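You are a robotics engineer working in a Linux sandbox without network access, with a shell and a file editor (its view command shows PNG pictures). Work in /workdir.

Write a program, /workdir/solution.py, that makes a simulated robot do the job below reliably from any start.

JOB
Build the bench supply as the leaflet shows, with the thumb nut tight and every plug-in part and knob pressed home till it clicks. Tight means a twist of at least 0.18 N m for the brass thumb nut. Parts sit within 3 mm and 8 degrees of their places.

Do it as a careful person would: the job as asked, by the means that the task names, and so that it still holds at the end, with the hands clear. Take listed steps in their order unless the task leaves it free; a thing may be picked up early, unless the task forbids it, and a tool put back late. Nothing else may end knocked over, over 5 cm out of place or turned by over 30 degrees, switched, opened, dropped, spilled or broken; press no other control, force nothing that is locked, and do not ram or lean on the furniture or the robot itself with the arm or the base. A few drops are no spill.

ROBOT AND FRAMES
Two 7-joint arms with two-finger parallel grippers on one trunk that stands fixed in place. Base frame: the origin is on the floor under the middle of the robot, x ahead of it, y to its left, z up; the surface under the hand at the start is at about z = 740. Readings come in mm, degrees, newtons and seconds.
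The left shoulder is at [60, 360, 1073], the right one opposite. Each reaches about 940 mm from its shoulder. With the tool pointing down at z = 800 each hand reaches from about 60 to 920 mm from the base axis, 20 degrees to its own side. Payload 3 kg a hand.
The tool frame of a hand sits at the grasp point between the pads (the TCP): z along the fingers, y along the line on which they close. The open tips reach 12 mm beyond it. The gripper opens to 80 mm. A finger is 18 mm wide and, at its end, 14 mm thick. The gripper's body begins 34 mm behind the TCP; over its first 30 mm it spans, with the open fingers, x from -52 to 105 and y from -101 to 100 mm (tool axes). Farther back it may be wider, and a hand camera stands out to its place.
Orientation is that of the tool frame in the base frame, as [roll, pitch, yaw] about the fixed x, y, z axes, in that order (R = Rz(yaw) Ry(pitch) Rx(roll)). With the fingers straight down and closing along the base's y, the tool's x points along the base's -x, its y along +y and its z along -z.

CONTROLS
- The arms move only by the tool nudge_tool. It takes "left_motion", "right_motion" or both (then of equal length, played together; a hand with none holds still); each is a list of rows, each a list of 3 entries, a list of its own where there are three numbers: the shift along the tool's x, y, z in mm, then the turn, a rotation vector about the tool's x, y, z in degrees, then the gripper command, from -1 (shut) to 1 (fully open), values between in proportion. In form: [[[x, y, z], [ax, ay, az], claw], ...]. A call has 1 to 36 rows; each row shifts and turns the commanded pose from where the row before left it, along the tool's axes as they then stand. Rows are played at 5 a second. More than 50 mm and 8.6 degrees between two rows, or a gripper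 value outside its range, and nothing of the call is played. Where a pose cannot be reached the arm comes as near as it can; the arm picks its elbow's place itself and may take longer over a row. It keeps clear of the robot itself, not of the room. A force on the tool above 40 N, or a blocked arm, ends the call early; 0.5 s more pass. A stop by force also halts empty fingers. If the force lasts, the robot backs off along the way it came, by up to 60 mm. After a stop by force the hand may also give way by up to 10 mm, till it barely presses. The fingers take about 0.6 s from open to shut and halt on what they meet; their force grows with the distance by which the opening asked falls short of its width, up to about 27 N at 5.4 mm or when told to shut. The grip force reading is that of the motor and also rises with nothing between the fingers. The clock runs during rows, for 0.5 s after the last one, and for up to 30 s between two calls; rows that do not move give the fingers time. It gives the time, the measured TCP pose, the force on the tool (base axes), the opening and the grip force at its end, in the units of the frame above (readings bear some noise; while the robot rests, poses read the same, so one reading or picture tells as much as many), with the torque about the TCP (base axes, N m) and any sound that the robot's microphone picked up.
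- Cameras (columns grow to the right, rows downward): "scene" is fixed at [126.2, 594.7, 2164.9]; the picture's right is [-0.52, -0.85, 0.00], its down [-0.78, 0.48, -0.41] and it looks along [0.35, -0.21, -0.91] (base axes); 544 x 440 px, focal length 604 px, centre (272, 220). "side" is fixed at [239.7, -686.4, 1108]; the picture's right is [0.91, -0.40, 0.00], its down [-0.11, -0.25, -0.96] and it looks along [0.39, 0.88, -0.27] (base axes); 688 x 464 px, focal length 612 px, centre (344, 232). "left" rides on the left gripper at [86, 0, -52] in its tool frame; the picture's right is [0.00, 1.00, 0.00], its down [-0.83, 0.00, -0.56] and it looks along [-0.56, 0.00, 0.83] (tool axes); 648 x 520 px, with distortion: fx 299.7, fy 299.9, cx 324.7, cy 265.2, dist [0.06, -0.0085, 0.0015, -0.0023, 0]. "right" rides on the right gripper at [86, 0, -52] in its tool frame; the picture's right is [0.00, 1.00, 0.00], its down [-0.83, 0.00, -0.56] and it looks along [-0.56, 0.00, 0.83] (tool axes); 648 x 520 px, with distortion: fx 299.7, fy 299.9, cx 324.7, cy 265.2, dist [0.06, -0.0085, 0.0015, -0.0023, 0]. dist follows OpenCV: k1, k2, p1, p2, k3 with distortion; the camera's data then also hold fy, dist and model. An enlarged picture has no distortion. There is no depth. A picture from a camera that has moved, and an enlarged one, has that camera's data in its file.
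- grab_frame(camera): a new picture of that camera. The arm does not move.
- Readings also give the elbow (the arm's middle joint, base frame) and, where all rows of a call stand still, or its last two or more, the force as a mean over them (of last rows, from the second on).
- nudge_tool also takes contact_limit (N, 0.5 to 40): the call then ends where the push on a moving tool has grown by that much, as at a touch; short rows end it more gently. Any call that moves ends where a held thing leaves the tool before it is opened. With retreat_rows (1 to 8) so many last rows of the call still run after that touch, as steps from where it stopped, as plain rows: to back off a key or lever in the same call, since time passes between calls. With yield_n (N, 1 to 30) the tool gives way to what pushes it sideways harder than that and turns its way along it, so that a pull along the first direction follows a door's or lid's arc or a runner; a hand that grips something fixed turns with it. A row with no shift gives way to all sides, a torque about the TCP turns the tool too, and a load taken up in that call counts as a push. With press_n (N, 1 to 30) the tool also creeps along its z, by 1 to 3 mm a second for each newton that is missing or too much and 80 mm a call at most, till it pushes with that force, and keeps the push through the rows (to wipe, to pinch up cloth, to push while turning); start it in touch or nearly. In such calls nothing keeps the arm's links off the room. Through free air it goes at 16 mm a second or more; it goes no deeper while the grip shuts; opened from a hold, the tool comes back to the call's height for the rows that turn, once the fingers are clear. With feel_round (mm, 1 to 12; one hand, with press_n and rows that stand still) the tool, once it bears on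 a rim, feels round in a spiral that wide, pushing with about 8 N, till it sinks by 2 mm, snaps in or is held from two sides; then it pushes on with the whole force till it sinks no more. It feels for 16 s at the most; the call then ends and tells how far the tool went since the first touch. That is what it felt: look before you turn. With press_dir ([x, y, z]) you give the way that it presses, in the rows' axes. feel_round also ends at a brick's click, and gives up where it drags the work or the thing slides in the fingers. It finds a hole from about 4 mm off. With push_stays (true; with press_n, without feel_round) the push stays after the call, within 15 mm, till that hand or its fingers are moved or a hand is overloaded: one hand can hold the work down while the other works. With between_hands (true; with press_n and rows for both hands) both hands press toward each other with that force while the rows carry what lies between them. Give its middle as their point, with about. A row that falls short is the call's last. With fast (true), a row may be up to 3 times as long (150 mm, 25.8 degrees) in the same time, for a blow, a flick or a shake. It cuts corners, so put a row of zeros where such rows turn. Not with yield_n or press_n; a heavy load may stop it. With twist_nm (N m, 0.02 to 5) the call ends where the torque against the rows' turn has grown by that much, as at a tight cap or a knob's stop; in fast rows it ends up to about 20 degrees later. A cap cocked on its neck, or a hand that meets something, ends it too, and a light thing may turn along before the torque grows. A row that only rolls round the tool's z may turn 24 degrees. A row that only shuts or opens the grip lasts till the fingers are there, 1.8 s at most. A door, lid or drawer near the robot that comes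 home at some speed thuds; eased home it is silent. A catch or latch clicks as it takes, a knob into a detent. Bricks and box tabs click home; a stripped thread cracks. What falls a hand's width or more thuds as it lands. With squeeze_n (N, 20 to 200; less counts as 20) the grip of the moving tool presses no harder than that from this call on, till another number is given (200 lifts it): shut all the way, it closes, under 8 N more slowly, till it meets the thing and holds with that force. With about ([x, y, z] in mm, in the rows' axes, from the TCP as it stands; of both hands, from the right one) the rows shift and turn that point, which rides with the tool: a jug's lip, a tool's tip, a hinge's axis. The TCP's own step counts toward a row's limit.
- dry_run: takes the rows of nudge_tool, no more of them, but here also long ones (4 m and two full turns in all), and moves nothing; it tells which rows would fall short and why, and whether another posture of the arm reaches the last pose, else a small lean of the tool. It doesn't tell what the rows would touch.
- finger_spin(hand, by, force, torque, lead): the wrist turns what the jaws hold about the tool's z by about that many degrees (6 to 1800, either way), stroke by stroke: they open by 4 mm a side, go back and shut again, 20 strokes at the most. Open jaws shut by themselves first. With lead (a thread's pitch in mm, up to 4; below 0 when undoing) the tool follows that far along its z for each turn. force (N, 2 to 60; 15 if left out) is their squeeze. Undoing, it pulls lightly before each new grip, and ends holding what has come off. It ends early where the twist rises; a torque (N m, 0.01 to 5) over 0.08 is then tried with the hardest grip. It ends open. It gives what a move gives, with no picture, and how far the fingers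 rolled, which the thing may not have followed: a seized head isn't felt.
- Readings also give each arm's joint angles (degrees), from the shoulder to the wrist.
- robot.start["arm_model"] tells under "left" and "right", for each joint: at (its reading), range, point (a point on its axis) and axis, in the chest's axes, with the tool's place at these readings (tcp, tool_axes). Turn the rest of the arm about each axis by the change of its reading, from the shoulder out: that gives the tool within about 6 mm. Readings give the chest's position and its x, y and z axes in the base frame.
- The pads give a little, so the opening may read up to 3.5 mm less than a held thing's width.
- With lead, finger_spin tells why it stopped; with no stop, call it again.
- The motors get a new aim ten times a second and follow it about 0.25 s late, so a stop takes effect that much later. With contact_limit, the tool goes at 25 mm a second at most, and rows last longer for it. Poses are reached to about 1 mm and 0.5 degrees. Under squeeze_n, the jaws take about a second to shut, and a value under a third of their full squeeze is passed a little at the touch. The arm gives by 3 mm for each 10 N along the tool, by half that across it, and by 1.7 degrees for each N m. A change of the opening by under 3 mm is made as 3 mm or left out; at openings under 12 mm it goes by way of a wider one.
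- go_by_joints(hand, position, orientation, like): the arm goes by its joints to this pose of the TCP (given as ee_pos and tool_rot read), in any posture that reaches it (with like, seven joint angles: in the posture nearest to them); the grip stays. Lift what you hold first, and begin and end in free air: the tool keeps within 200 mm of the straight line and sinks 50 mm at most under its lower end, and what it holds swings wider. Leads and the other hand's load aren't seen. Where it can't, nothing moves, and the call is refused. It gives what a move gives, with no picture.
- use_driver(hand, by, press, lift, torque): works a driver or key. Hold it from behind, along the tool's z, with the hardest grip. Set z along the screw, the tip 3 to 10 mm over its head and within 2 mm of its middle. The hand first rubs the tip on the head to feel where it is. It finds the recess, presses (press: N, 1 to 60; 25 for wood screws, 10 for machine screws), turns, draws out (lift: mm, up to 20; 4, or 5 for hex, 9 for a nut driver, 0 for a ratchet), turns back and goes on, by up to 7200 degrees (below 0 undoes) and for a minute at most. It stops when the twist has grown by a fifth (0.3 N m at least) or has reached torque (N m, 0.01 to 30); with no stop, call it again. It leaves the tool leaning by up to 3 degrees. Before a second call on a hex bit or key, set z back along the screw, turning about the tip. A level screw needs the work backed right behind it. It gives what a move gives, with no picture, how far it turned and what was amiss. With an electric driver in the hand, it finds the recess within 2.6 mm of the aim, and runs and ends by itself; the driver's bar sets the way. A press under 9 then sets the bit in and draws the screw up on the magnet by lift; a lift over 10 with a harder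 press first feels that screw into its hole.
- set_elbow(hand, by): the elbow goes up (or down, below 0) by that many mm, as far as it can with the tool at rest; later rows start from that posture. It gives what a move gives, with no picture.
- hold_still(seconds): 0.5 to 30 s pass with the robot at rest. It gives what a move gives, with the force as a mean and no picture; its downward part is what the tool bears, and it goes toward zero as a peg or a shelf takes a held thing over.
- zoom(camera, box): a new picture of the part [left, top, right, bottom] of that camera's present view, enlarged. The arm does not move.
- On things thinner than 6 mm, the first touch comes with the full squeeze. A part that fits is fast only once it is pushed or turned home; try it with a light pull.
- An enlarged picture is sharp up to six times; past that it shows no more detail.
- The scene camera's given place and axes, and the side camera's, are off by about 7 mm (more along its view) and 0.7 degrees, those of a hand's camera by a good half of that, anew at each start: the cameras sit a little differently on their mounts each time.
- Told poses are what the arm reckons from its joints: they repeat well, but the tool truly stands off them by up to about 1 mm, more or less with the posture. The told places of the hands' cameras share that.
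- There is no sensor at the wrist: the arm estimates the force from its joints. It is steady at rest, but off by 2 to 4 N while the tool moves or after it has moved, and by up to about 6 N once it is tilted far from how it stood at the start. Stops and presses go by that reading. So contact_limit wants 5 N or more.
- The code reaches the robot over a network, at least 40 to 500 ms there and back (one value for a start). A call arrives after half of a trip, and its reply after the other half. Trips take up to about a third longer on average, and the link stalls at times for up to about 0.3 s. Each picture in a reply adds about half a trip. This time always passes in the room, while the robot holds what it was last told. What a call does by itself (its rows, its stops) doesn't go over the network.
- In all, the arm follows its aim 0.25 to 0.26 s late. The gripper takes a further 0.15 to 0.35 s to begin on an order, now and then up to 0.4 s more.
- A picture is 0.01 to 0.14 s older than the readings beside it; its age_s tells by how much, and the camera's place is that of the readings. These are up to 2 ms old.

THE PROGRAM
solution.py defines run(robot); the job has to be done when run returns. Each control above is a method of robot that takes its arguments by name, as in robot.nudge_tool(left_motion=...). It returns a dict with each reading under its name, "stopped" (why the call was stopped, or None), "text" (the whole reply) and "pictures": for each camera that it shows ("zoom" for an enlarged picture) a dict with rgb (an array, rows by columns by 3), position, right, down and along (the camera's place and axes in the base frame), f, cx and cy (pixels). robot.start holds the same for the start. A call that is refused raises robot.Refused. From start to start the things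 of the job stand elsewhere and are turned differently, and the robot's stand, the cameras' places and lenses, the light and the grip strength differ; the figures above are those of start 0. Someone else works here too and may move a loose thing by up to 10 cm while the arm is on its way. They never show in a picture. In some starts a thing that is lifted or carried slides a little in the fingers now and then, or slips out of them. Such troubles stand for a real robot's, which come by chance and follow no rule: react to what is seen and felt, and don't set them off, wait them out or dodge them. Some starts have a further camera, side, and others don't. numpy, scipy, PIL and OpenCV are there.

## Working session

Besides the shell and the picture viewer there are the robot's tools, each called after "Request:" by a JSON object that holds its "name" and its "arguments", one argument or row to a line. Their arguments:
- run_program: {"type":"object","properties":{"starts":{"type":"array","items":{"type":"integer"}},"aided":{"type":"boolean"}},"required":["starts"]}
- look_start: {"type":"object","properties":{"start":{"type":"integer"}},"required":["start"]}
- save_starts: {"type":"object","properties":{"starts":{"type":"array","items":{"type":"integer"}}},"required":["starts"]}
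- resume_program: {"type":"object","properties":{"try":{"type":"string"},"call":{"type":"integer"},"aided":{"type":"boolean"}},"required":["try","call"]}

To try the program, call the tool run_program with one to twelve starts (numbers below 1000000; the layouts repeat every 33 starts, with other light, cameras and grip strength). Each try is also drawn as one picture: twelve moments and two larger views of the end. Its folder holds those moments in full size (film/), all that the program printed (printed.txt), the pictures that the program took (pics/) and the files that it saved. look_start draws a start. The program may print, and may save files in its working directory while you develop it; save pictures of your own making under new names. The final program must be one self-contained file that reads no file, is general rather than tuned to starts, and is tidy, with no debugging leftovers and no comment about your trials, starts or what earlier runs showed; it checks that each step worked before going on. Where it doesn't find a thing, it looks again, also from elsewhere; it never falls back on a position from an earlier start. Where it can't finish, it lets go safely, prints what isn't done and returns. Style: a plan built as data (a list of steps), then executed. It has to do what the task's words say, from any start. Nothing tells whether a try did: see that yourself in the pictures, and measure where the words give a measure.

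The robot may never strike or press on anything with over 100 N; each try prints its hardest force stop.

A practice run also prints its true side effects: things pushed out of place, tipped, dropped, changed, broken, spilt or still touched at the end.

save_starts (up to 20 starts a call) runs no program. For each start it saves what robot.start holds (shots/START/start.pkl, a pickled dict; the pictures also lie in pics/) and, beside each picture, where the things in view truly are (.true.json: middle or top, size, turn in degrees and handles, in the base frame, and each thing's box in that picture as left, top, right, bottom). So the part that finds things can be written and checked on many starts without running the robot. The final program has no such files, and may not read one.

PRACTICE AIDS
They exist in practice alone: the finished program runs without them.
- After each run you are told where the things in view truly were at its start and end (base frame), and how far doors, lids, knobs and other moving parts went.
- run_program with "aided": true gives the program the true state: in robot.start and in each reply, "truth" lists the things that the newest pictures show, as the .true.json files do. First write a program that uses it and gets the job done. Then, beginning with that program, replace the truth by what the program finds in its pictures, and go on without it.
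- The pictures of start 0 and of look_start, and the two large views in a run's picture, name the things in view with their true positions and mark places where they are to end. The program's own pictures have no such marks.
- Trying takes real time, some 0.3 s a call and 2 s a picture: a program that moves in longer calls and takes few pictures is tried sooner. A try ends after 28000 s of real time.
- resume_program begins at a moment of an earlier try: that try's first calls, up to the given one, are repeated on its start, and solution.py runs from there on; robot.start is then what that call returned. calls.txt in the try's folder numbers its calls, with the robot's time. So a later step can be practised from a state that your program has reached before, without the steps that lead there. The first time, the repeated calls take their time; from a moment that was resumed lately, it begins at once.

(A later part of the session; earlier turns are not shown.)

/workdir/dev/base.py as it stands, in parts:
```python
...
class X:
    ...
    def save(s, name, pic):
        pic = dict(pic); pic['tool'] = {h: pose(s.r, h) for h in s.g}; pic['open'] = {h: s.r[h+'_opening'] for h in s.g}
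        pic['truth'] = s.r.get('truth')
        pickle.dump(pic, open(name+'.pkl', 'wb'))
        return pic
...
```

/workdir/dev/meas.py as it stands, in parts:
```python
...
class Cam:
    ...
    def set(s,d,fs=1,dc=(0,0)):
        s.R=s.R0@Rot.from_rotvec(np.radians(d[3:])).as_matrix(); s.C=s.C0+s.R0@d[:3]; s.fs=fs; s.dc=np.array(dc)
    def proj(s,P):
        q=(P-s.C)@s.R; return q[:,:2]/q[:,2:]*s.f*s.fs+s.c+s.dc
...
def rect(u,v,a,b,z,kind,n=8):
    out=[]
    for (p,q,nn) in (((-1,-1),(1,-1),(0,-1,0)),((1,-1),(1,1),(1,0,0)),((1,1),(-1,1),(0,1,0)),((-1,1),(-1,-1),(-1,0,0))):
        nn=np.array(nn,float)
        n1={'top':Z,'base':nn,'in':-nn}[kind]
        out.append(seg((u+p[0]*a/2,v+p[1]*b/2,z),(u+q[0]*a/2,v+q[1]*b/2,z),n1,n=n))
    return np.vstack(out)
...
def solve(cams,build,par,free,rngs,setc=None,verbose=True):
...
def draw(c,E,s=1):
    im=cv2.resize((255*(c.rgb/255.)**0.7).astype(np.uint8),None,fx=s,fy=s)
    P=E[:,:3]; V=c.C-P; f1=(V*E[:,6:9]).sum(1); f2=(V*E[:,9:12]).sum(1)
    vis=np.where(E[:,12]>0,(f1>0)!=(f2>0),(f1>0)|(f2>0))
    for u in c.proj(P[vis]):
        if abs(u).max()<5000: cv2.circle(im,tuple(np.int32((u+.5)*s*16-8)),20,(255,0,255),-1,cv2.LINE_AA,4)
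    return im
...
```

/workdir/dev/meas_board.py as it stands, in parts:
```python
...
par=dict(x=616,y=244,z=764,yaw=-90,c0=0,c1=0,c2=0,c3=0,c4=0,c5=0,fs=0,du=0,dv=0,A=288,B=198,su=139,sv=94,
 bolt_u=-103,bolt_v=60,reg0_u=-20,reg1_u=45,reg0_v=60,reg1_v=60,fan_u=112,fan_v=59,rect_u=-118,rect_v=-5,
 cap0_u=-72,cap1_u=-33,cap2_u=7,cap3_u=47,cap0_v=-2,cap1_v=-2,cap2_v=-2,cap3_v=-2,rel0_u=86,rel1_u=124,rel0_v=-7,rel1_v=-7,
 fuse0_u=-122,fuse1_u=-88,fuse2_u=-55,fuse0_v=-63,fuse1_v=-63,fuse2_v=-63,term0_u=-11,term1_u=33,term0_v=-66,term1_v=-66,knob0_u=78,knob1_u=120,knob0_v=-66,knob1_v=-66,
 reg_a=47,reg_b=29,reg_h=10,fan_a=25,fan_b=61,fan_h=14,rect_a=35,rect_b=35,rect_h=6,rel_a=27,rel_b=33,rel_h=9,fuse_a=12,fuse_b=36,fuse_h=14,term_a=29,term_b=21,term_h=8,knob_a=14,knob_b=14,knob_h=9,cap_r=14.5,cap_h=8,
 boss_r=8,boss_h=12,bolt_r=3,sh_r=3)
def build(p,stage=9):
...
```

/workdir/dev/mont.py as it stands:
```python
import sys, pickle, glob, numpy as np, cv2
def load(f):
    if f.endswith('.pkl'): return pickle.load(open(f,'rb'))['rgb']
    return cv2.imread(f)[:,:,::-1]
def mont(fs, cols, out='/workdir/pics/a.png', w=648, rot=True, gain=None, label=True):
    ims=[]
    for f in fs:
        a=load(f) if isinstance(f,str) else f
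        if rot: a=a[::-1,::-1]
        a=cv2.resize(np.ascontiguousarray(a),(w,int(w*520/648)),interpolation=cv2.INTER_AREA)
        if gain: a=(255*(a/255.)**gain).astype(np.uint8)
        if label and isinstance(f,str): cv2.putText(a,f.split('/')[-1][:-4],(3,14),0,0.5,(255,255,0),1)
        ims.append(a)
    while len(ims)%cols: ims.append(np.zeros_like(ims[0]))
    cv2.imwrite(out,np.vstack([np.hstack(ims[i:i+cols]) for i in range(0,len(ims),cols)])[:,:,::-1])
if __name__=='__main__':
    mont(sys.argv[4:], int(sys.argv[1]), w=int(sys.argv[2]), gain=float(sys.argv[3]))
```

View /workdir/pics/a.png

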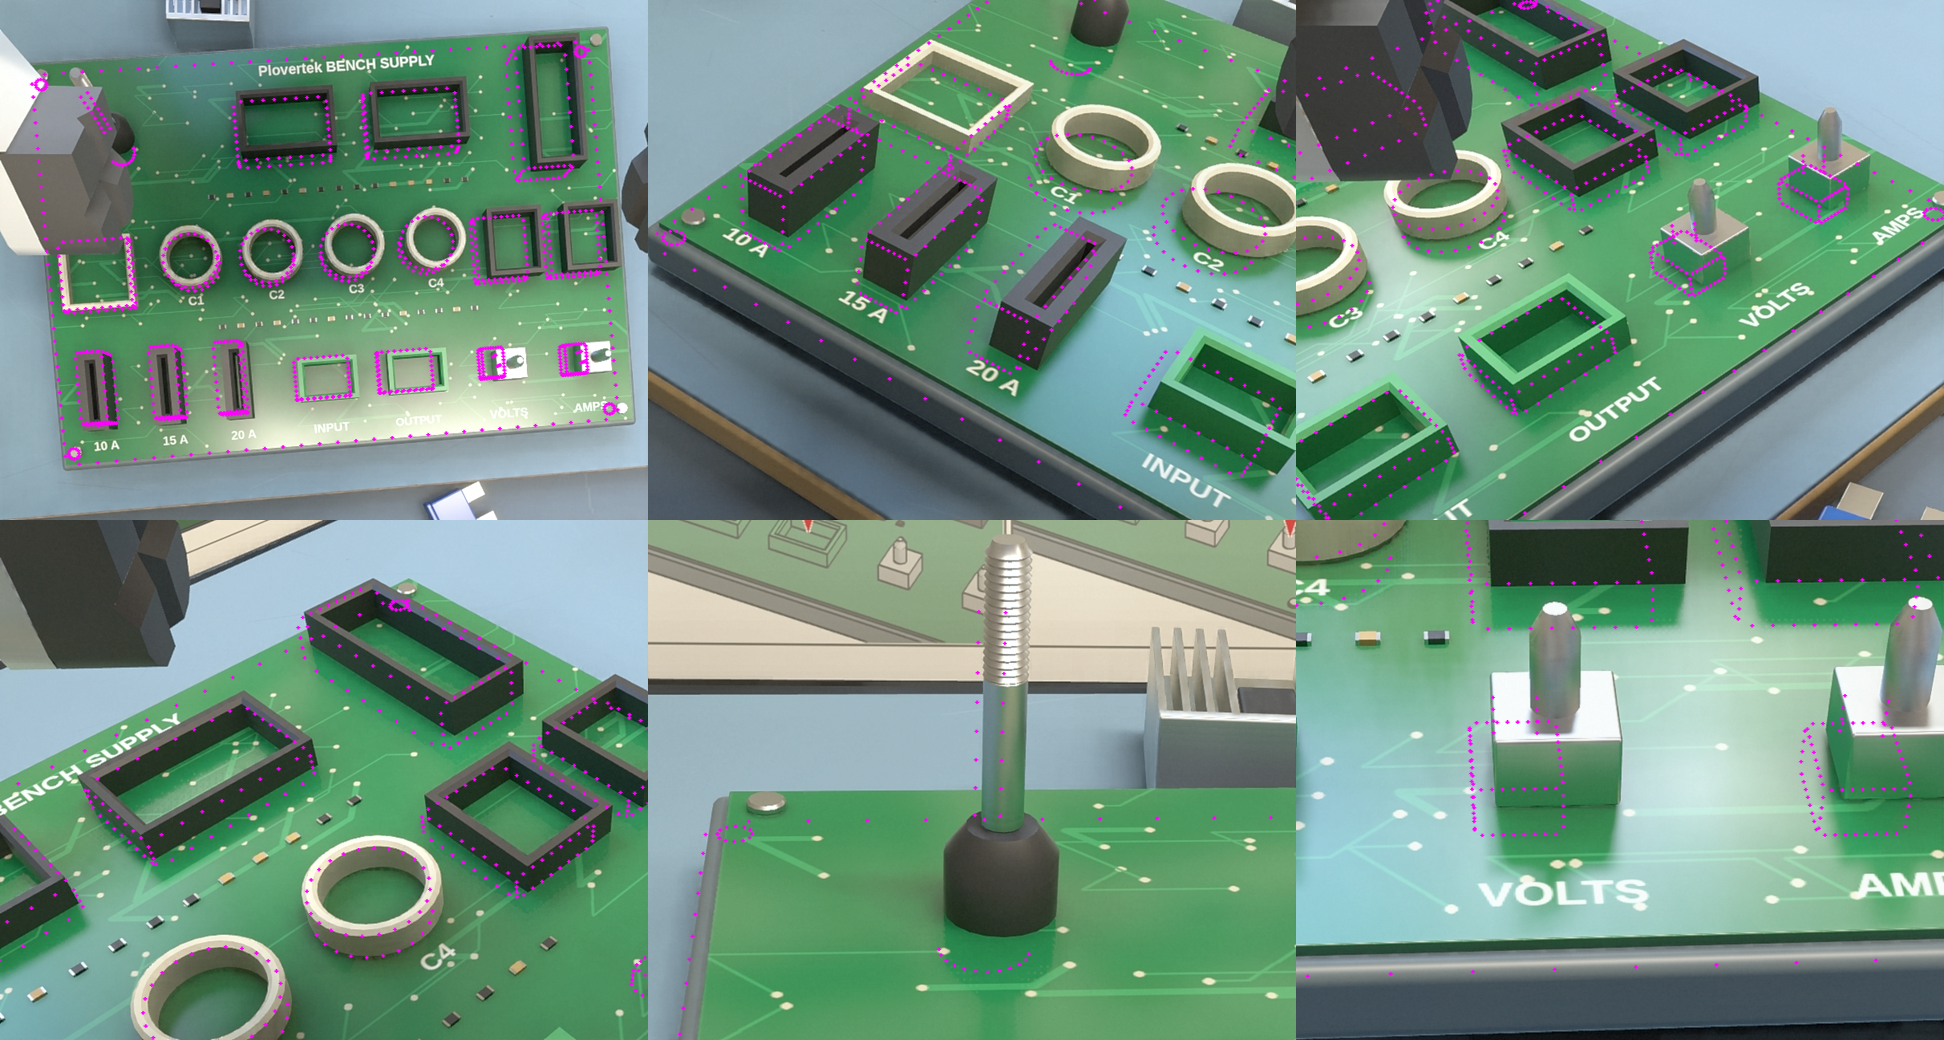

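```bash
cd /workdir/dev; cat > calib.py <<'EOF'
from meas import *
from scipy.optimize import least_squares
def rectify(c,z,S=4):
    gx,gy=np.meshgrid(np.arange(505,730,1/S),np.arange(90,400,1/S))
    uv=c.proj(np.c_[gx.ravel(),gy.ravel(),np.full(gx.size,z)]).reshape(gx.shape+(2,)).astype(np.float32)
    g=cv2.remap(c.rgb[...,0],uv[...,0],uv[...,1],cv2.INTER_LINEAR)
    return g,uv
def hit(c,uv,z):
    d=np.c_[(uv-c.c-c.dc)/(c.f*c.fs),np.ones(len(uv))]@c.R.T
    return (c.C+d*((z-c.C[2])/d[:,2:]))[:,:2]
def calib(cams,extra=False):
    sift=cv2.SIFT_create(contrastThreshold=0.01); F=[]
    for c in cams:
        g,uv=rectify(c,764); k,d=sift.detectAndCompute(g,None)
        xy=np.array([q.pt for q in k],np.float32)
        F.append((xy,cv2.remap(uv,xy[None,:,0],xy[None,:,1],cv2.INTER_LINEAR)[0],d))
    M=[]
    for i in range(len(cams)):
        for j in range(i):
            m=[a for a,b in cv2.BFMatcher().knnMatch(F[i][2],F[j][2],k=2) if a.distance<0.8*b.distance and np.linalg.norm(F[i][0][a.queryIdx]-F[j][0][a.trainIdx])<60]
            if len(m)<15: continue
            a=np.array([q.queryIdx for q in m]); b=np.array([q.trainIdx for q in m])
            H,ok=cv2.estimateAffine2D(F[i][0][a],F[j][0][b],ransacReprojThreshold=1.5); ok=ok.ravel()>0
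            if ok.sum()>12: M.append((i,j,F[i][1][a[ok]].astype(float),F[j][1][b[ok]].astype(float)))
    def res(x):
        for c in cams: c.set(x[:6],*((1+x[7]/100,x[8:10]) if extra else ()))
        return np.concatenate([(hit(cams[i],a,x[6])-hit(cams[j],b,x[6])).ravel() for i,j,a,b in M])
    s=least_squares(res,np.r_[np.zeros(6),764,[0,0,0] if extra else []],loss='soft_l1',f_scale=0.3)
    print(len(M),np.round(s.x,2),'med',np.median(abs(res(s.x))))
    return s.x
if __name__=='__main__':
    cams=[Cam(f) for f in sorted(glob.glob('/workdir/runs/005_start0/board*.pkl'))]
    calib(cams,True)
    for c in cams: c.set(np.zeros(6))
    x=calib(cams); np.save('calL.npy',x)
    ims=[]
    acc=0;w=0
    for c in cams[:16]:
        g,uv=rectify(c,x[6]); im=cv2.remap(c.rgb,uv[...,0],uv[...,1],cv2.INTER_LINEAR).astype(np.float32); im[im.sum(2)==0]=np.nan; ims.append(im[::-1,::-1].transpose(1,0,2))
    m=np.nan_to_num(np.nanmedian(np.array(ims[4:8]+ims[:1]),0))
    cv2.imwrite('/workdir/pics/a.png',(255*(m/255)**0.7).astype(np.uint8)[...,::-1])
EOF
python3 calib.py 2>&1 | grep -v -i warn
```

```text
  m=np.nan_to_num(np.nanmedian(np.array(ims[4:8]+ims[:1]),0))
81 [ 6.4400e+00  5.2000e-01  7.7000e+00  2.0000e-02  3.1000e-01 -6.0000e-02
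  7.6953e+02 -2.2000e-01  1.0400e+00 -2.0000e-01] med 0.15427258340861272
81 [ 6.6200e+00  3.8000e-01  7.2900e+00 -2.0000e-02  1.9000e-01 -2.0000e-02
  7.6951e+02] med 0.15646446996211694
```

View /workdir/pics/a.png

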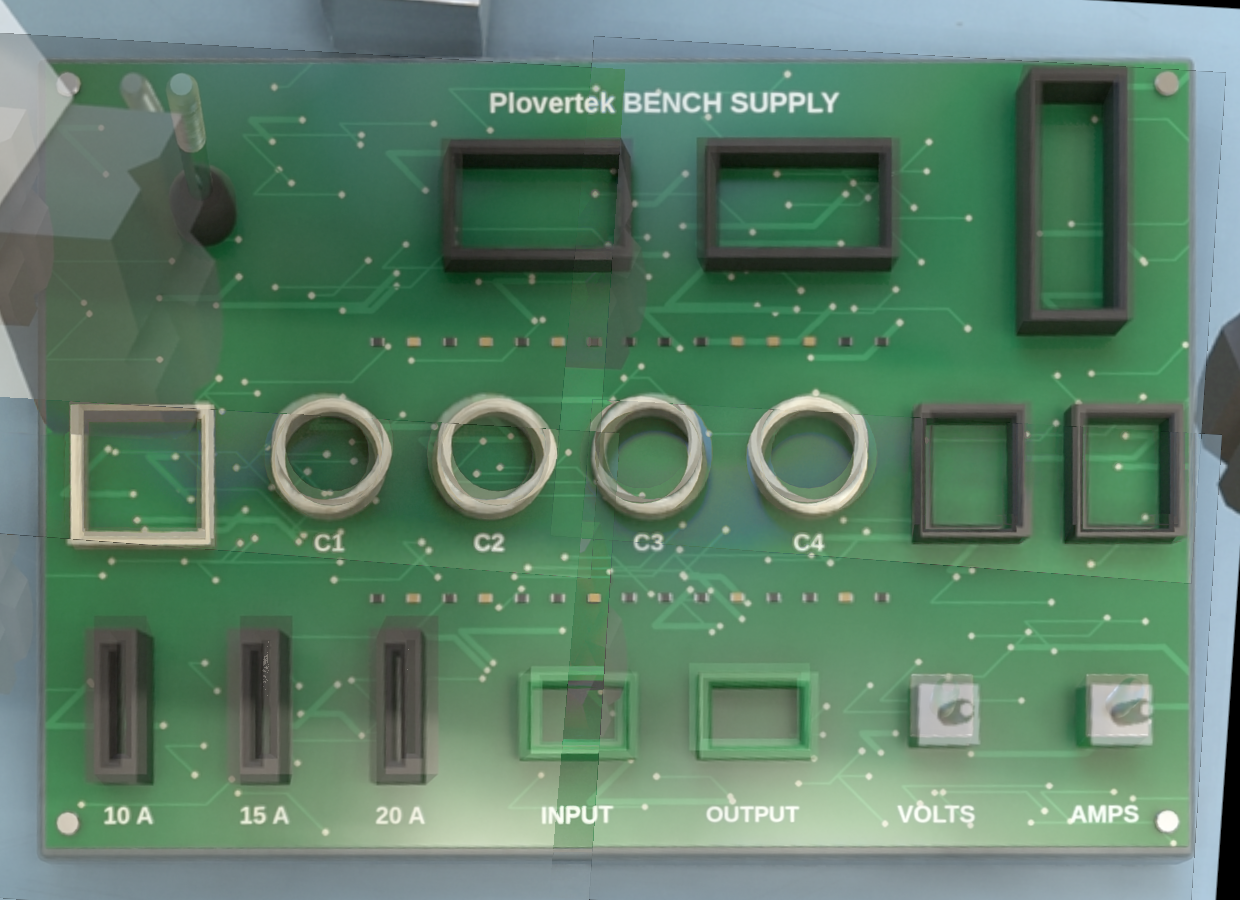

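```bash
cd /workdir/dev; python3 - <<'EOF'
from meas_board import *
x=np.load('calL.npy')
for i in range(6): par[f'c{i}']=x[i]
par.update(z=769.5,x=616,y=245,A=286,B=196,su=137.5,sv=92.5,fan_v=60,cap0_u=-72,cap1_u=-32,cap2_u=8,cap3_u=48,rect_v=-6,rel0_v=-6,rel1_v=-6,fuse0_v=-64,fuse1_v=-64,fuse2_v=-64,fuse0_u=-122,fuse1_u=-88,fuse2_u=-54,term0_u=-10,term1_u=32,reg0_u=-19,reg1_u=45,fuse_a=13,fuse_b=37,knob_a=15,knob_b=15,knob_h=10,reg_h=11)
C=[f'c{i}' for i in range(6)]
solve(cams,build,par,['x','y','yaw'],[2,2],setc,False)
rest=[k for k in par if k not in['x','y','z','yaw','fs','du','dv']+C]
solve(cams,build,par,rest,[2.5,2,2,1.5,1.5,1],setc,False)
solve(cams,build,par,[k for k in rest if k not in('rect_u','rect_v')]+C+['x','y','z','yaw'],[1,1,0.7,0.7],setc)
print({k:round(float(v),2) for k,v in par.items()}); json.dump(par,open('/workdir/dev/board_par.json','w'))
mont([draw(cams[i],build(par)) for i in(0,8,13,15,16,18)],3)
EOF
```

```text
1 8305 med 0.124
1 8300 med 0.126
0.7 8237 med 0.121
0.7 8231 med 0.12
{'x': 616.09, 'y': 245.38, 'z': 769.7, 'yaw': -89.94, 'c0': 6.57, 'c1': 0.46, 'c2': 7.15, 'c3': -0.01, 'c4': 0.21, 'c5': -0.03, 'fs': 0.0, 'du': 0.0, 'dv': 0.0, 'A': 285.88, 'B': 196.23, 'su': 137.28, 'sv': 91.99, 'bolt_u': -102.97, 'bolt_v': 60.03, 'reg0_u': -20.01, 'reg1_u': 45.0, 'reg0_v': 60.17, 'reg1_v': 60.17, 'fan_u': 112.08, 'fan_v': 60.19, 'rect_u': -118.17, 'rect_v': -5.75, 'cap0_u': -72.03, 'cap1_u': -32.02, 'cap2_u': 8.01, 'cap3_u': 48.05, 'cap0_v': -1.77, 'cap1_v': -1.81, 'cap2_v': -1.8, 'cap3_v': -1.8, 'rel0_u': 87.07, 'rel1_u': 124.96, 'rel0_v': -5.91, 'rel1_v': -5.96, 'fuse0_u': -122.09, 'fuse1_u': -88.07, 'fuse2_u': -54.04, 'fuse0_v': -63.91, 'fuse1_v': -63.93, 'fuse2_v': -63.96, 'term0_u': -10.04, 'term1_u': 33.98, 'term0_v': -65.95, 'term1_v': -65.95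, 'knob0_u': 80.02, 'knob1_u': 121.96, 'knob0_v': -65.91, 'knob1_v': -65.9, 'reg_a': 46.86, 'reg_b': 28.9, 'reg_h': 7.81, 'fan_a': 24.85, 'fan_b': 61.07, 'fan_h': 9.82, 'rect_a': 35.12, 'rect_b': 35.19, 'rect_h': 4.83, 'rel_a': 26.86, 'rel_b': 32.92, 'rel_h': 7.85, 'fuse_a': 12.33, 'fuse_b': 36.87, 'fuse_h': 12.81, 'term_a': 28.93, 'term_b': 20.95, 'term_h': 7.86, 'knob_a': 14.72, 'knob_b': 14.85, 'knob_h': 8.58, 'cap_r': 14.52, 'cap_h': 6.91, 'boss_r': 7.73, 'boss_h': 12.0, 'bolt_r': 2.86, 'sh_r': 2.88}
```

View /workdir/pics/a.png

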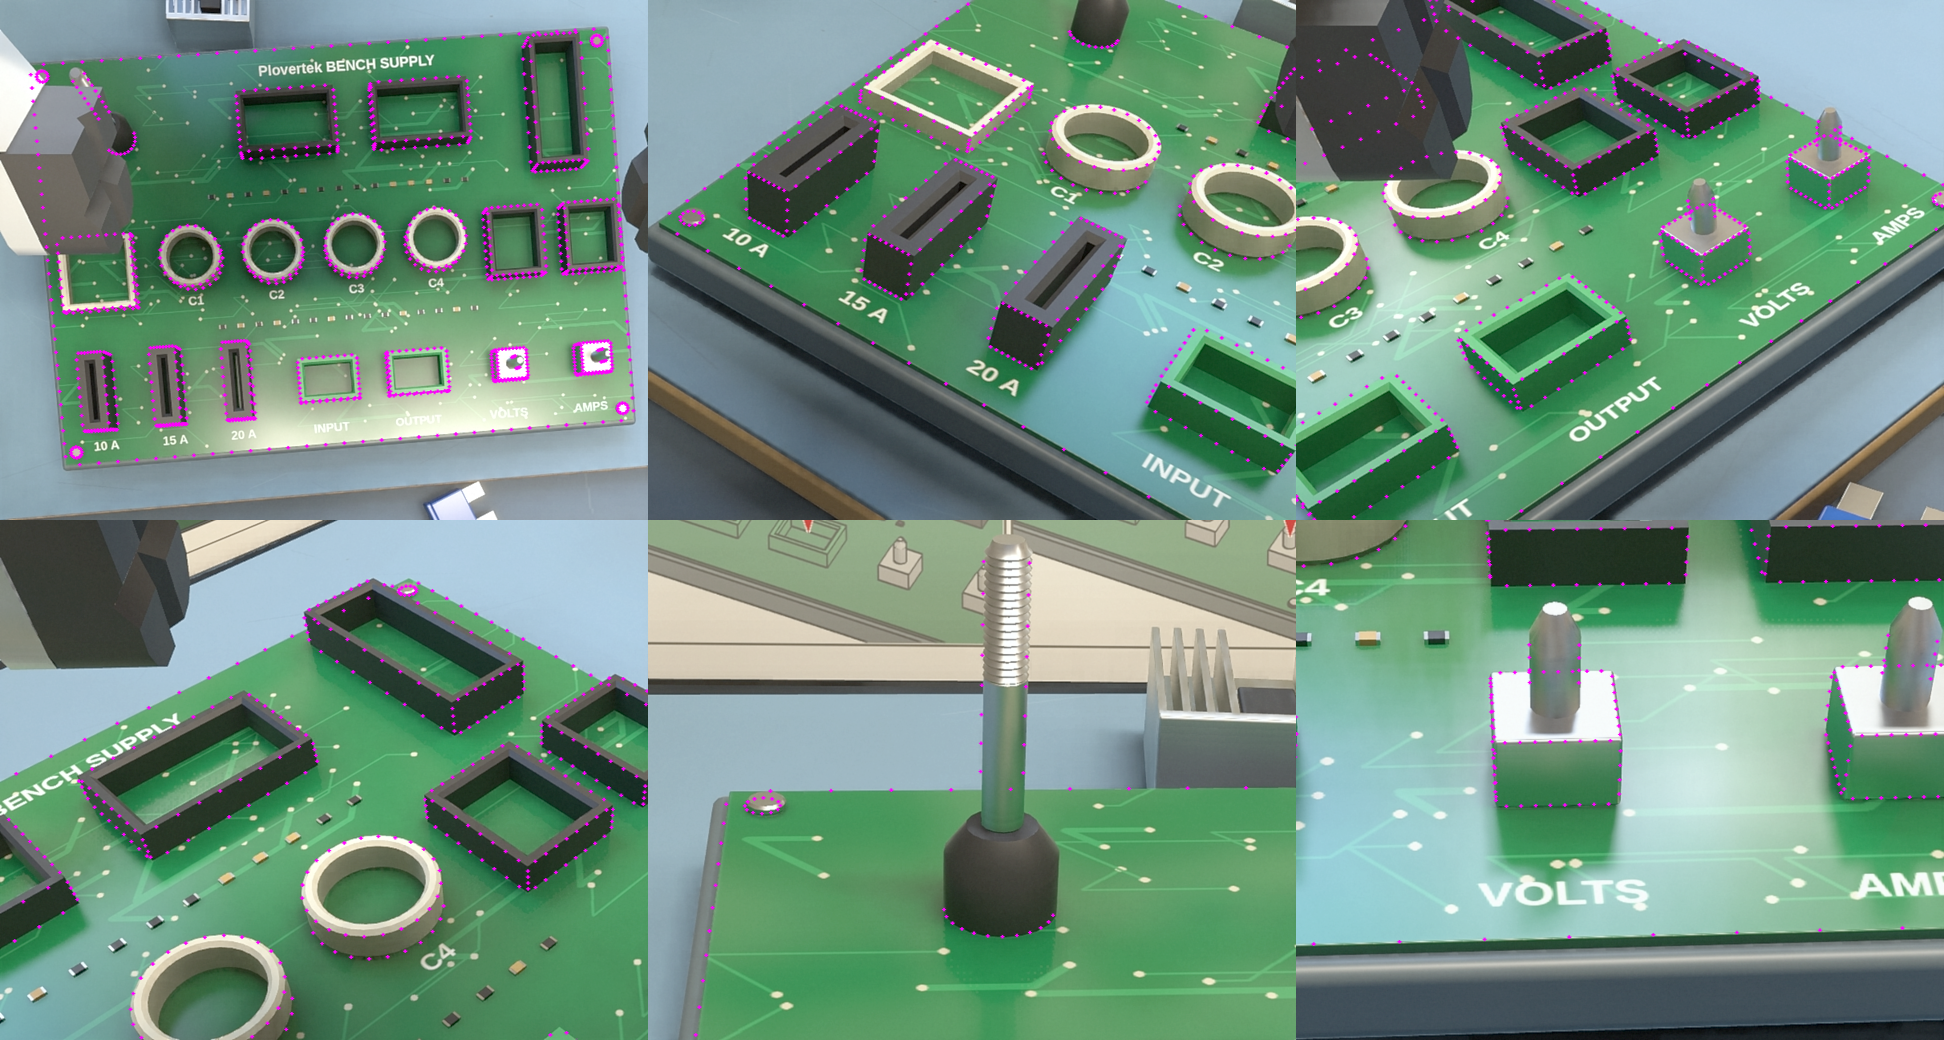

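```bash
cd /workdir
mkdir -p src; cat > src/a_head.py <<'EOF'
"""Builds the bench supply that the leaflet shows.

The hand cameras are calibrated on the board, and parts are found by matching solid models to
pictures. Parts that lie on their side are righted by passing them from the right hand to the
left, which fits everything. The job is the list PLAN; each step is checked before the next.
Units: mm, degrees, newtons. A pose is a 4 x 4 matrix.
"""
import itertools
from dataclasses import dataclass, field

import cv2
import numpy as np
from scipy.optimize import least_squares
from scipy.spatial import ConvexHull
from scipy.spatial.transform import Rotation


class Trouble(Exception):
    """An action did not have the intended result."""


# ---------------------------------------------------------------- poses

X, Y, Z = np.eye(3)


def unit(v):
    v = np.asarray(v, float)
    return v / (np.linalg.norm(v, axis=-1, keepdims=True) + 1e-12)


def frame(rotation=None, at=(0, 0, 0)):
    pose = np.eye(4)
    if rotation is not None:
        pose[:3, :3] = rotation
    pose[:3, 3] = at
    return pose


def shift(*by):
    return frame(at=np.ravel(by))


def turn(axis, degrees):
    return frame(cv2.Rodrigues(np.radians(degrees) * np.asarray(axis, float))[0])


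def nudged(step):
    """The pose given by three shifts and a rotation vector."""
    return shift(step[:3]) @ turn(step[3:], 1)


def inverse(pose):
    return frame(pose[:3, :3].T, -pose[:3, :3].T @ pose[:3, 3])


def step_of(pose):
    """The three shifts and the rotation vector of a pose."""
    return np.r_[pose[:3, 3], Rotation.from_matrix(pose[:3, :3]).as_rotvec(degrees=True)]


def gap(a, b):
    """Distance and angle between two poses."""
    step = step_of(inverse(a) @ b)
    return np.linalg.norm(step[:3]), np.linalg.norm(step[3:])


def carry(pose, points):
    return np.asarray(points, float) @ pose[:3, :3].T + pose[:3, 3]


def angle(a, b):
    return np.degrees(np.arccos(np.clip(unit(a) @ unit(b), -1, 1)))


def swing(a, b):
    """The least turn that takes direction a to direction b."""
    axis = np.cross(unit(a), unit(b))
    if np.linalg.norm(axis) < 1e-6:
        axis = np.cross(a, np.roll(a, 1) * [1, -1, 2])
    return turn(unit(axis), angle(a, b))


def heading(pose):
    return np.degrees(np.arctan2(pose[1, 0], pose[0, 0]))


DOWN = turn(Y, 180)


def pointing(yaw, lean=0):
    """The tool pointing down, turned by yaw; a positive lean raises its camera."""
    return turn(Z, yaw) @ turn(Y, lean) @ DOWN


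EOF
cat > src/d_arm.py <<'EOF'
# ---------------------------------------------------------------- arms

class Linkage:
    """An arm's kinematics, to foresee what it reaches and in which posture."""

    def __init__(self, model, chest):
        self.zero = np.array(model['at'], float)
        self.low, self.high = np.array(model['range'], float).T
        self.points = carry(chest, model['point'])
        self.axes = unit(model['axis']) @ chest[:3, :3].T
        self.tool = chest @ frame(Rotation.from_matrix(np.transpose(model['tool_axes'])).as_matrix(),
                                  model['tcp'])

    def forward(self, joints):
        """The tool's pose, and a point and the axis of each joint."""
        moved, points, axes = np.eye(4), [], []
        for point, axis, by in zip(self.points, self.axes, joints - self.zero):
            points.append(moved[:3, :3] @ point + moved[:3, 3])
            axes.append(moved[:3, :3] @ axis)
            joint = turn(axis, by)
            joint[:3, 3] = point - joint[:3, :3] @ point
            moved = moved @ joint
        return moved @ self.tool, np.array(points), np.array(axes)

    def slack(self, joints):
        return np.minimum(joints - self.low, self.high - joints)

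    def descend(self, goal, joints):
        """Joint angles for a pose, near the given ones, with the elbow up and off the limits."""
        joints = np.array(joints, float)
        for _ in range(60):
            pose, points, axes = self.forward(joints)
            spin = cv2.Rodrigues(goal[:3, :3] @ pose[:3, :3].T)[0].ravel()
            miss = np.r_[(goal[:3, 3] - pose[:3, 3]) / 300, spin]
            jacobian = np.vstack([np.cross(axes, pose[:3, 3] - points).T / 300, axes.T])
            spread = jacobian.T @ np.linalg.inv(jacobian @ jacobian.T + 1e-3 * np.eye(6))
            wish = np.maximum(self.low + 20 - joints, 0) - np.maximum(joints - self.high + 20, 0)
            wish[2] -= 0.25 * joints[2]
            free = np.linalg.svd(jacobian)[2][-1]
            step = np.degrees(spread @ miss) + 0.6 * free * (free @ wish)
            step *= min(1, 20 / (abs(step).max() + 1e-9))
            before, joints = joints, np.clip(joints + step, self.low + 4, self.high - 4)
            if abs(joints - before).max() < 0.08:
                break
        return joints if np.linalg.norm(miss) < 0.005 else None

    def solve(self, goal, near=None):
        """The most comfortable posture for a pose, or None if it is out of reach."""
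        if near is not None:
            return self.descend(goal, near)
        wrist = goal[:3, 3] - 210 * goal[:3, 2] - self.points[0]
        if np.linalg.norm(wrist) > 830:
            return None
        bearing = np.degrees(np.arctan2(wrist[1], wrist[0])) * self.axes[0, 2]
        seed = np.array([bearing, 10, 0, 120, 0, 50, 0.0])
        pose, _, axes = self.forward(seed)
        roll = (heading(goal) - heading(pose)) * np.sign(axes[6, 2])
        rolls = [r for r in roll + 360 * np.arange(-2, 3) if self.low[6] - 50 < r < self.high[6] + 50]
        found = [self.descend(goal, np.r_[seed[:6], np.clip(r, self.low[6] + 8, self.high[6] - 8)])
                 for r in rolls]
        return min((q for q in found if q is not None), key=self.strain, default=None)

    def strain(self, joints):
        """How near a posture comes to the limits, the stretch and a low elbow; 0 is easy."""
        slack = self.slack(joints) - [0, 0, 0, 8, 0, 0, 0]
        return np.maximum(1 - slack / 22, 0).sum() + max(abs(joints[2]) - 30, 0) / 40


EOF
cat > dev/reach.py <<'EOF'
import pickle, time
exec(open('/workdir/src/a_head.py').read()); exec(open('/workdir/src/d_arm.py').read())
st=pickle.load(open('/workdir/shots/0/start.pkl','rb'))
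chest=frame(np.transpose(st['chest axes']),st['chest position'])
L={h:Linkage(st['arm_model'][h],chest) for h in('left','right')}
if __name__=='__main__':
    print(np.round(L['left'].forward(np.array([40.6,-9.6,-14.6,153.7,74.1,39.0,-126.3]))[0],2))
    t=time.time();n=0
    for h,ys in(('left',range(900,-300,-100)),('right',range(500,-400,-100))):
        print(h, 'number of 12 yaws reachable, z=755; columns y', list(ys))
        for x in(900,850,800,700,600,500,400,330):
            row=[]
            for y in ys:
                row.append(sum(L[h].solve(shift(x,y,755)@pointing(a)) is not None for a in range(0,360,30))); n+=12
            print(x,' '.join('%3d'%v for v in row))
    print((time.time()-t)/n)
    for lean in (0,15,30,40):
        for yaw in (0,90,-90,180):
            q=L['left'].solve(shift(600,244,1030)@pointing(yaw,lean)); print(lean,yaw,None if q is None else (np.round(q),round(L['left'].strain(q),2)))
EOF
python3 dev/reach.py
```

```text
[[ 0.0000e+00  1.0000e+00 -0.0000e+00  4.1988e+02]
 [ 7.1000e-01 -0.0000e+00 -7.1000e-01  1.1098e+02]
 [-7.1000e-01  0.0000e+00 -7.1000e-01  9.5110e+02]
 [ 0.0000e+00  0.0000e+00  0.0000e+00  1.0000e+00]]
left number of 12 yaws reachable, z=755; columns y [900, 800, 700, 600, 500, 400, 300, 200, 100, 0, -100, -200]
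900   0   0   0   0   0   0   0   0   0   0   0   0
850   0   0   0   0   0  11  11   0   0   0   0   0
800   0   0   0  11  11  12  12  11  11   0   0   0
700   0  12  12  12  12  12  12  12  12  12  11   0
600  11  12  12  12  12  12  12  12  12  12  12  11
500  12  12  12  12  12  12  12  12  12  12  12  12
400  12  12  12  12  12  12  12  12  12  12  12  12
330  12  12  12  12  12   2   3  12  12  12  12  12
right number of 12 yaws reachable, z=755; columns y [500, 400, 300, 200, 100, 0, -100, -200, -300]
900   0   0   0   0   0   0   0   0   0
850   0   0   0   0   0   0   0   0  11
800   0   0   0   0   0   0  11  11  12
700   0   0   0   0  11  12  12  12  12
600   0   0   0  11  12  12  12  12  12
500   0   0  11  12  12  12  12  12  12
400   0   0  12  12  12  12  12  12  12
330   0   0  12  12  12  12  12  12   3
0.0027624102575438364
0 0 (array([ 12.,   3.,   0., 121.,  -0.,  56.,  12.]), np.float64(0.0))
0 90 (array([ 12.,   3.,  -0., 121.,   0.,  56., 102.]), np.float64(0.23))
0 -90 (array([ 12.,   3.,   0., 121.,  -0.,  56., -78.]), np.float64(0.0))
0 180 (array([  12.,    3.,    0.,  121.,   -0.,   56., -168.]), np.float64(0.0))
15 0 (array([ 11.,  12.,   0., 107.,   3.,  76.,  10.]), np.float64(0.0))
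15 90 (array([  7.,   2.,   1., 123.,  18.,  54.,  88.]), np.float64(0.0))
15 -90 (array([ 17.,   6.,  -1., 118., -16.,  62., -65.]), np.float64(0.0))
15 180 (array([  13.,   -3.,   -1.,  133.,   -6.,   35., -163.]), np.float64(0.0))
30 0 (array([10., 22.,  1., 93.,  5., 95.,  9.]), np.float64(0.0))
30 90 (array([  3.,   3.,   1., 123.,  36.,  57.,  73.]), np.float64(0.0))
30 -90 (array([ 22.,   9.,  -1., 114., -29.,  71., -56.]), np.float64(0.0))
30 180 (array([  12.,   -5.,   -1.,  142.,  -22.,   15., -149.]), np.float64(0.0))
40 0 (array([  9.,  30.,   1.,  82.,   6., 108.,  10.]), np.float64(0.0))
40 90 (array([  1.,   4.,   1., 123.,  47.,  61.,  65.]), np.float64(0.0))
40 -90 (array([ 25.,  12.,  -1., 111., -37.,  78., -52.]), np.float64(0.0))
40 180 (array([   5.,   -4.,    1.,  142.,  -60.,    4., -116.]), np.float64(0.0))
```

```bash
cd /workdir; python3 - <<'EOF'
import json, numpy as np, collections
tilts=collections.defaultdict(list)
for s in range(12):
    T=json.load(open(f'shots/{s}/pics/000_scene.true.json'))['things']
    out=[]
    for t in T[1:]:
        x,y,z=t['centre']; d=min(np.hypot(x-60,y-360),np.hypot(x-60,y+360))
        if d>775: out.append(f"{t['name'].split()[-1]}({x:.0f},{y:.0f}) {d:.0f}")
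        tilts[t['name']].append(t['tilt'])
    P=np.array([t['centre'][:2] for t in T[1:]]); dd=np.linalg.norm(P[:,None]-P,axis=2)+np.eye(len(P))*999
    print(s,T[0]['centre'],len(T),'x',P[:,0].min(),P[:,0].max(),'y',P[:,1].min(),P[:,1].max(),'mind',dd.min().round(),out)
for k,v in tilts.items(): print(k,sorted(collections.Counter(v).items()))
EOF
```

```text
0 [616.0, 244.0, 786.0] 16 x 435.0 839.0 y -188.0 688.0 mind 61.0 ['rectifier(839,561) 805', 'relay(819,-51) 819']
1 [666.0, 244.0, 786.0] 16 x 368.0 836.0 y -86.0 679.0 mind 34.0 ['transformer(767,679) 776', 'rectifier(836,521) 793']
2 [616.0, 244.0, 786.0] 16 x 442.0 831.0 y -144.0 677.0 mind 43.0 ['disc(831,527) 789', 'capacitor(819,649) 812']
3 [616.0, 294.0, 786.0] 16 x 398.0 780.0 y -147.0 722.0 mind 60.0 ['transformer(780,711) 801']
4 [616.0, 194.0, 786.0] 16 x 471.0 861.0 y -253.0 625.0 mind 32.0 ['disc(861,462) 807', 'capacitor(817,573) 786', 'capacitor(838,530) 796', 'relay(812,-87) 800']
5 [608.0, 299.0, 786.0] 16 x 443.0 841.0 y -146.0 710.0 mind 61.0 ['relay(774,-5) 797', 'fuse(841,471) 789', 'fuse(757,710) 780']
6 [616.0, 194.0, 786.0] 16 x 410.0 812.0 y -188.0 673.0 mind 39.0 []
7 [616.0, 244.0, 786.0] 16 x 444.0 789.0 y -116.0 710.0 mind 61.0 ['transformer(787,655) 785']
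8 [616.0, 244.0, 786.0] 16 x 439.0 846.0 y -176.0 688.0 mind 63.0 ['disc(846,576) 815']
9 [666.0, 194.0, 786.0] 16 x 503.0 870.0 y -179.0 627.0 mind 51.0 ['transformer(841,603) 818', 'relay(870,-155) 836']
10 [616.0, 294.0, 786.0] 16 x 437.0 834.0 y -91.0 750.0 mind 43.0 ['nut(834,554) 798', 'regulator(820,-91) 806']
11 [616.0, 344.0, 786.0] 16 x 372.0 840.0 y -5.0 796.0 mind 31.0 ['cassette(840,-5) 857', 'capacitor(786,715) 808']
ring transformer [(0, 9), (17, 1), (19, 2)]
clamp disc [(0, 10), (18, 1), (31, 1)]
brass thumb nut [(0, 12)]
finned regulator [(0, 1), (79, 1), (90, 21), (98, 1)]
fan cassette [(90, 11), (103, 1)]
square rectifier [(0, 11), (40, 1)]
blue capacitor [(54, 1), (89, 1), (90, 44), (91, 1), (112, 1)]
orange relay [(90, 22), (104, 1), (112, 1)]
red blade fuse [(69, 1), (88, 9), (107, 1), (117, 1)]
blue blade fuse [(87, 1), (88, 10), (109, 1)]
```

```bash
cd /workdir
cat > dev/collect1.py <<'EOF'
import pickle
class Rg:
    def __init__(s, robot):
        s.robot=robot; s.r=robot.start
        chest=frame(np.transpose(s.r['chest axes']),s.r['chest position'])
        s.L={h:Linkage(s.r['arm_model'][h],chest) for h in('left','right')}; s.w={'left':80,'right':80}
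    def pose(s,h): return frame(Rotation.from_euler('xyz',s.r[h+'_tool_rot'],degrees=True).as_matrix(),s.r[h+'_ee_pos'])
    def glide(s,h,path,**kw):
        a=s.pose(h); rows=[]; g=s.w[h]/40-1
        for b in path:
            d,an=gap(a,b); n=int(max(1,np.ceil(d/48),np.ceil(an/8.3))); st=step_of(inverse(a)@b)
            prev=a
            for i in range(1,n+1):
                p=a@nudged(st*i/n); e=step_of(inverse(prev)@p); rows.append([e[:3].tolist(),e[3:].tolist(),g]); prev=p
            a=b
        rows+=[[[0,0,0],[0,0,0],g]]*2
        for i in range(0,len(rows),36): s.r=s.robot.nudge_tool(**{h+'_motion':rows[i:i+36]},**kw)
    def travel(s,h,goal):
        L=s.L[h]; q1=L.solve(goal)
        if q1 is None: print('unreachable',h,goal[:3,3]); return False
        q0=np.array(s.r[h+'_joint angles']); n=int(max(1,abs(q1-q0).max()/7)); z0=s.pose(h)[2,3]
        path=[]
        for i in range(1,n):
            p=L.forward(q0+(q1-q0)*i/n)[0]; p[2,3]=z0+(goal[2,3]-z0)*i/n; path.append(p)
        s.glide(h,path+[goal]); d,a=gap(s.pose(h),goal)
        dq=np.array(s.r[h+'_joint angles'])-q1
        if d>2 or a>1 or abs(dq).max()>30: print('short',h,goal[:3,3].round(),round(d,1),round(a,1),q1.round(),dq.round(),s.r['stopped'])
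        return True
    def shot(s,h,name,box=(0,0,648,520)):
        r=s.robot.zoom(camera=h,box=list(box)); p=dict(r['pictures']['zoom']); p['tool']=s.pose(h); p['hand']=h; p['opening']=s.r[h+'_opening']; p['truth']=s.r.get('truth')
        p['joints']={k:s.r[k+'_joint angles'] for k in s.w}; p['tools']={k:s.pose(k) for k in s.w}
        pickle.dump(p,open(name+'.pkl','wb')); return r
CAM=np.array([86,0,-52.])
def camat(c,R): return shift(np.array(c)-R[:3,:3]@CAM)@R
def run(robot):
    g=Rg(robot); B=np.array(robot.start['truth'][0]['centre']); B[2]=769
    park={'left':shift(330,640,1030)@pointing(0),'right':shift(330,-420,1030)@pointing(0)}
    g.travel('right',park['right'])
    for h,spots in(('left',[(440,270),(440,500),(440,730),(660,700),(660,490),(660,270)]),('right',[(440,-190),(440,40),(640,0),(660,-190)])):
        g.w[h]=2
        for i,(x,y) in enumerate(spots):
            if g.travel(h,camat((x,y,1085),pointing(0,15))): r=g.shot(h,f'{h}_s{i}')
        for i,(yaw,lean) in enumerate(((0,0),(80,15),(-80,15),(180,0)) if h=='left' else ((10,0),(90,-10),(50,-10),(130,-5))):
            R=pointing(yaw,lean); d=R[:3,:3]@turn(Y,-42)[:3,:3]@Z
            if g.travel(h,camat(B-290*d,R)): g.shot(h,f'{h}_b{i}',(100,40,548,400))
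        g.travel(h,park[h])
        for i,w in enumerate((14,60)):
            g.w[h]=w; g.glide(h,[g.pose(h)]*2); g.shot(h,f'{h}_f{i}',(160,270,490,520))
    print(r.keys())
EOF
cat src/a_head.py src/d_arm.py dev/collect1.py > solution.py
```

```text
(no output)
```

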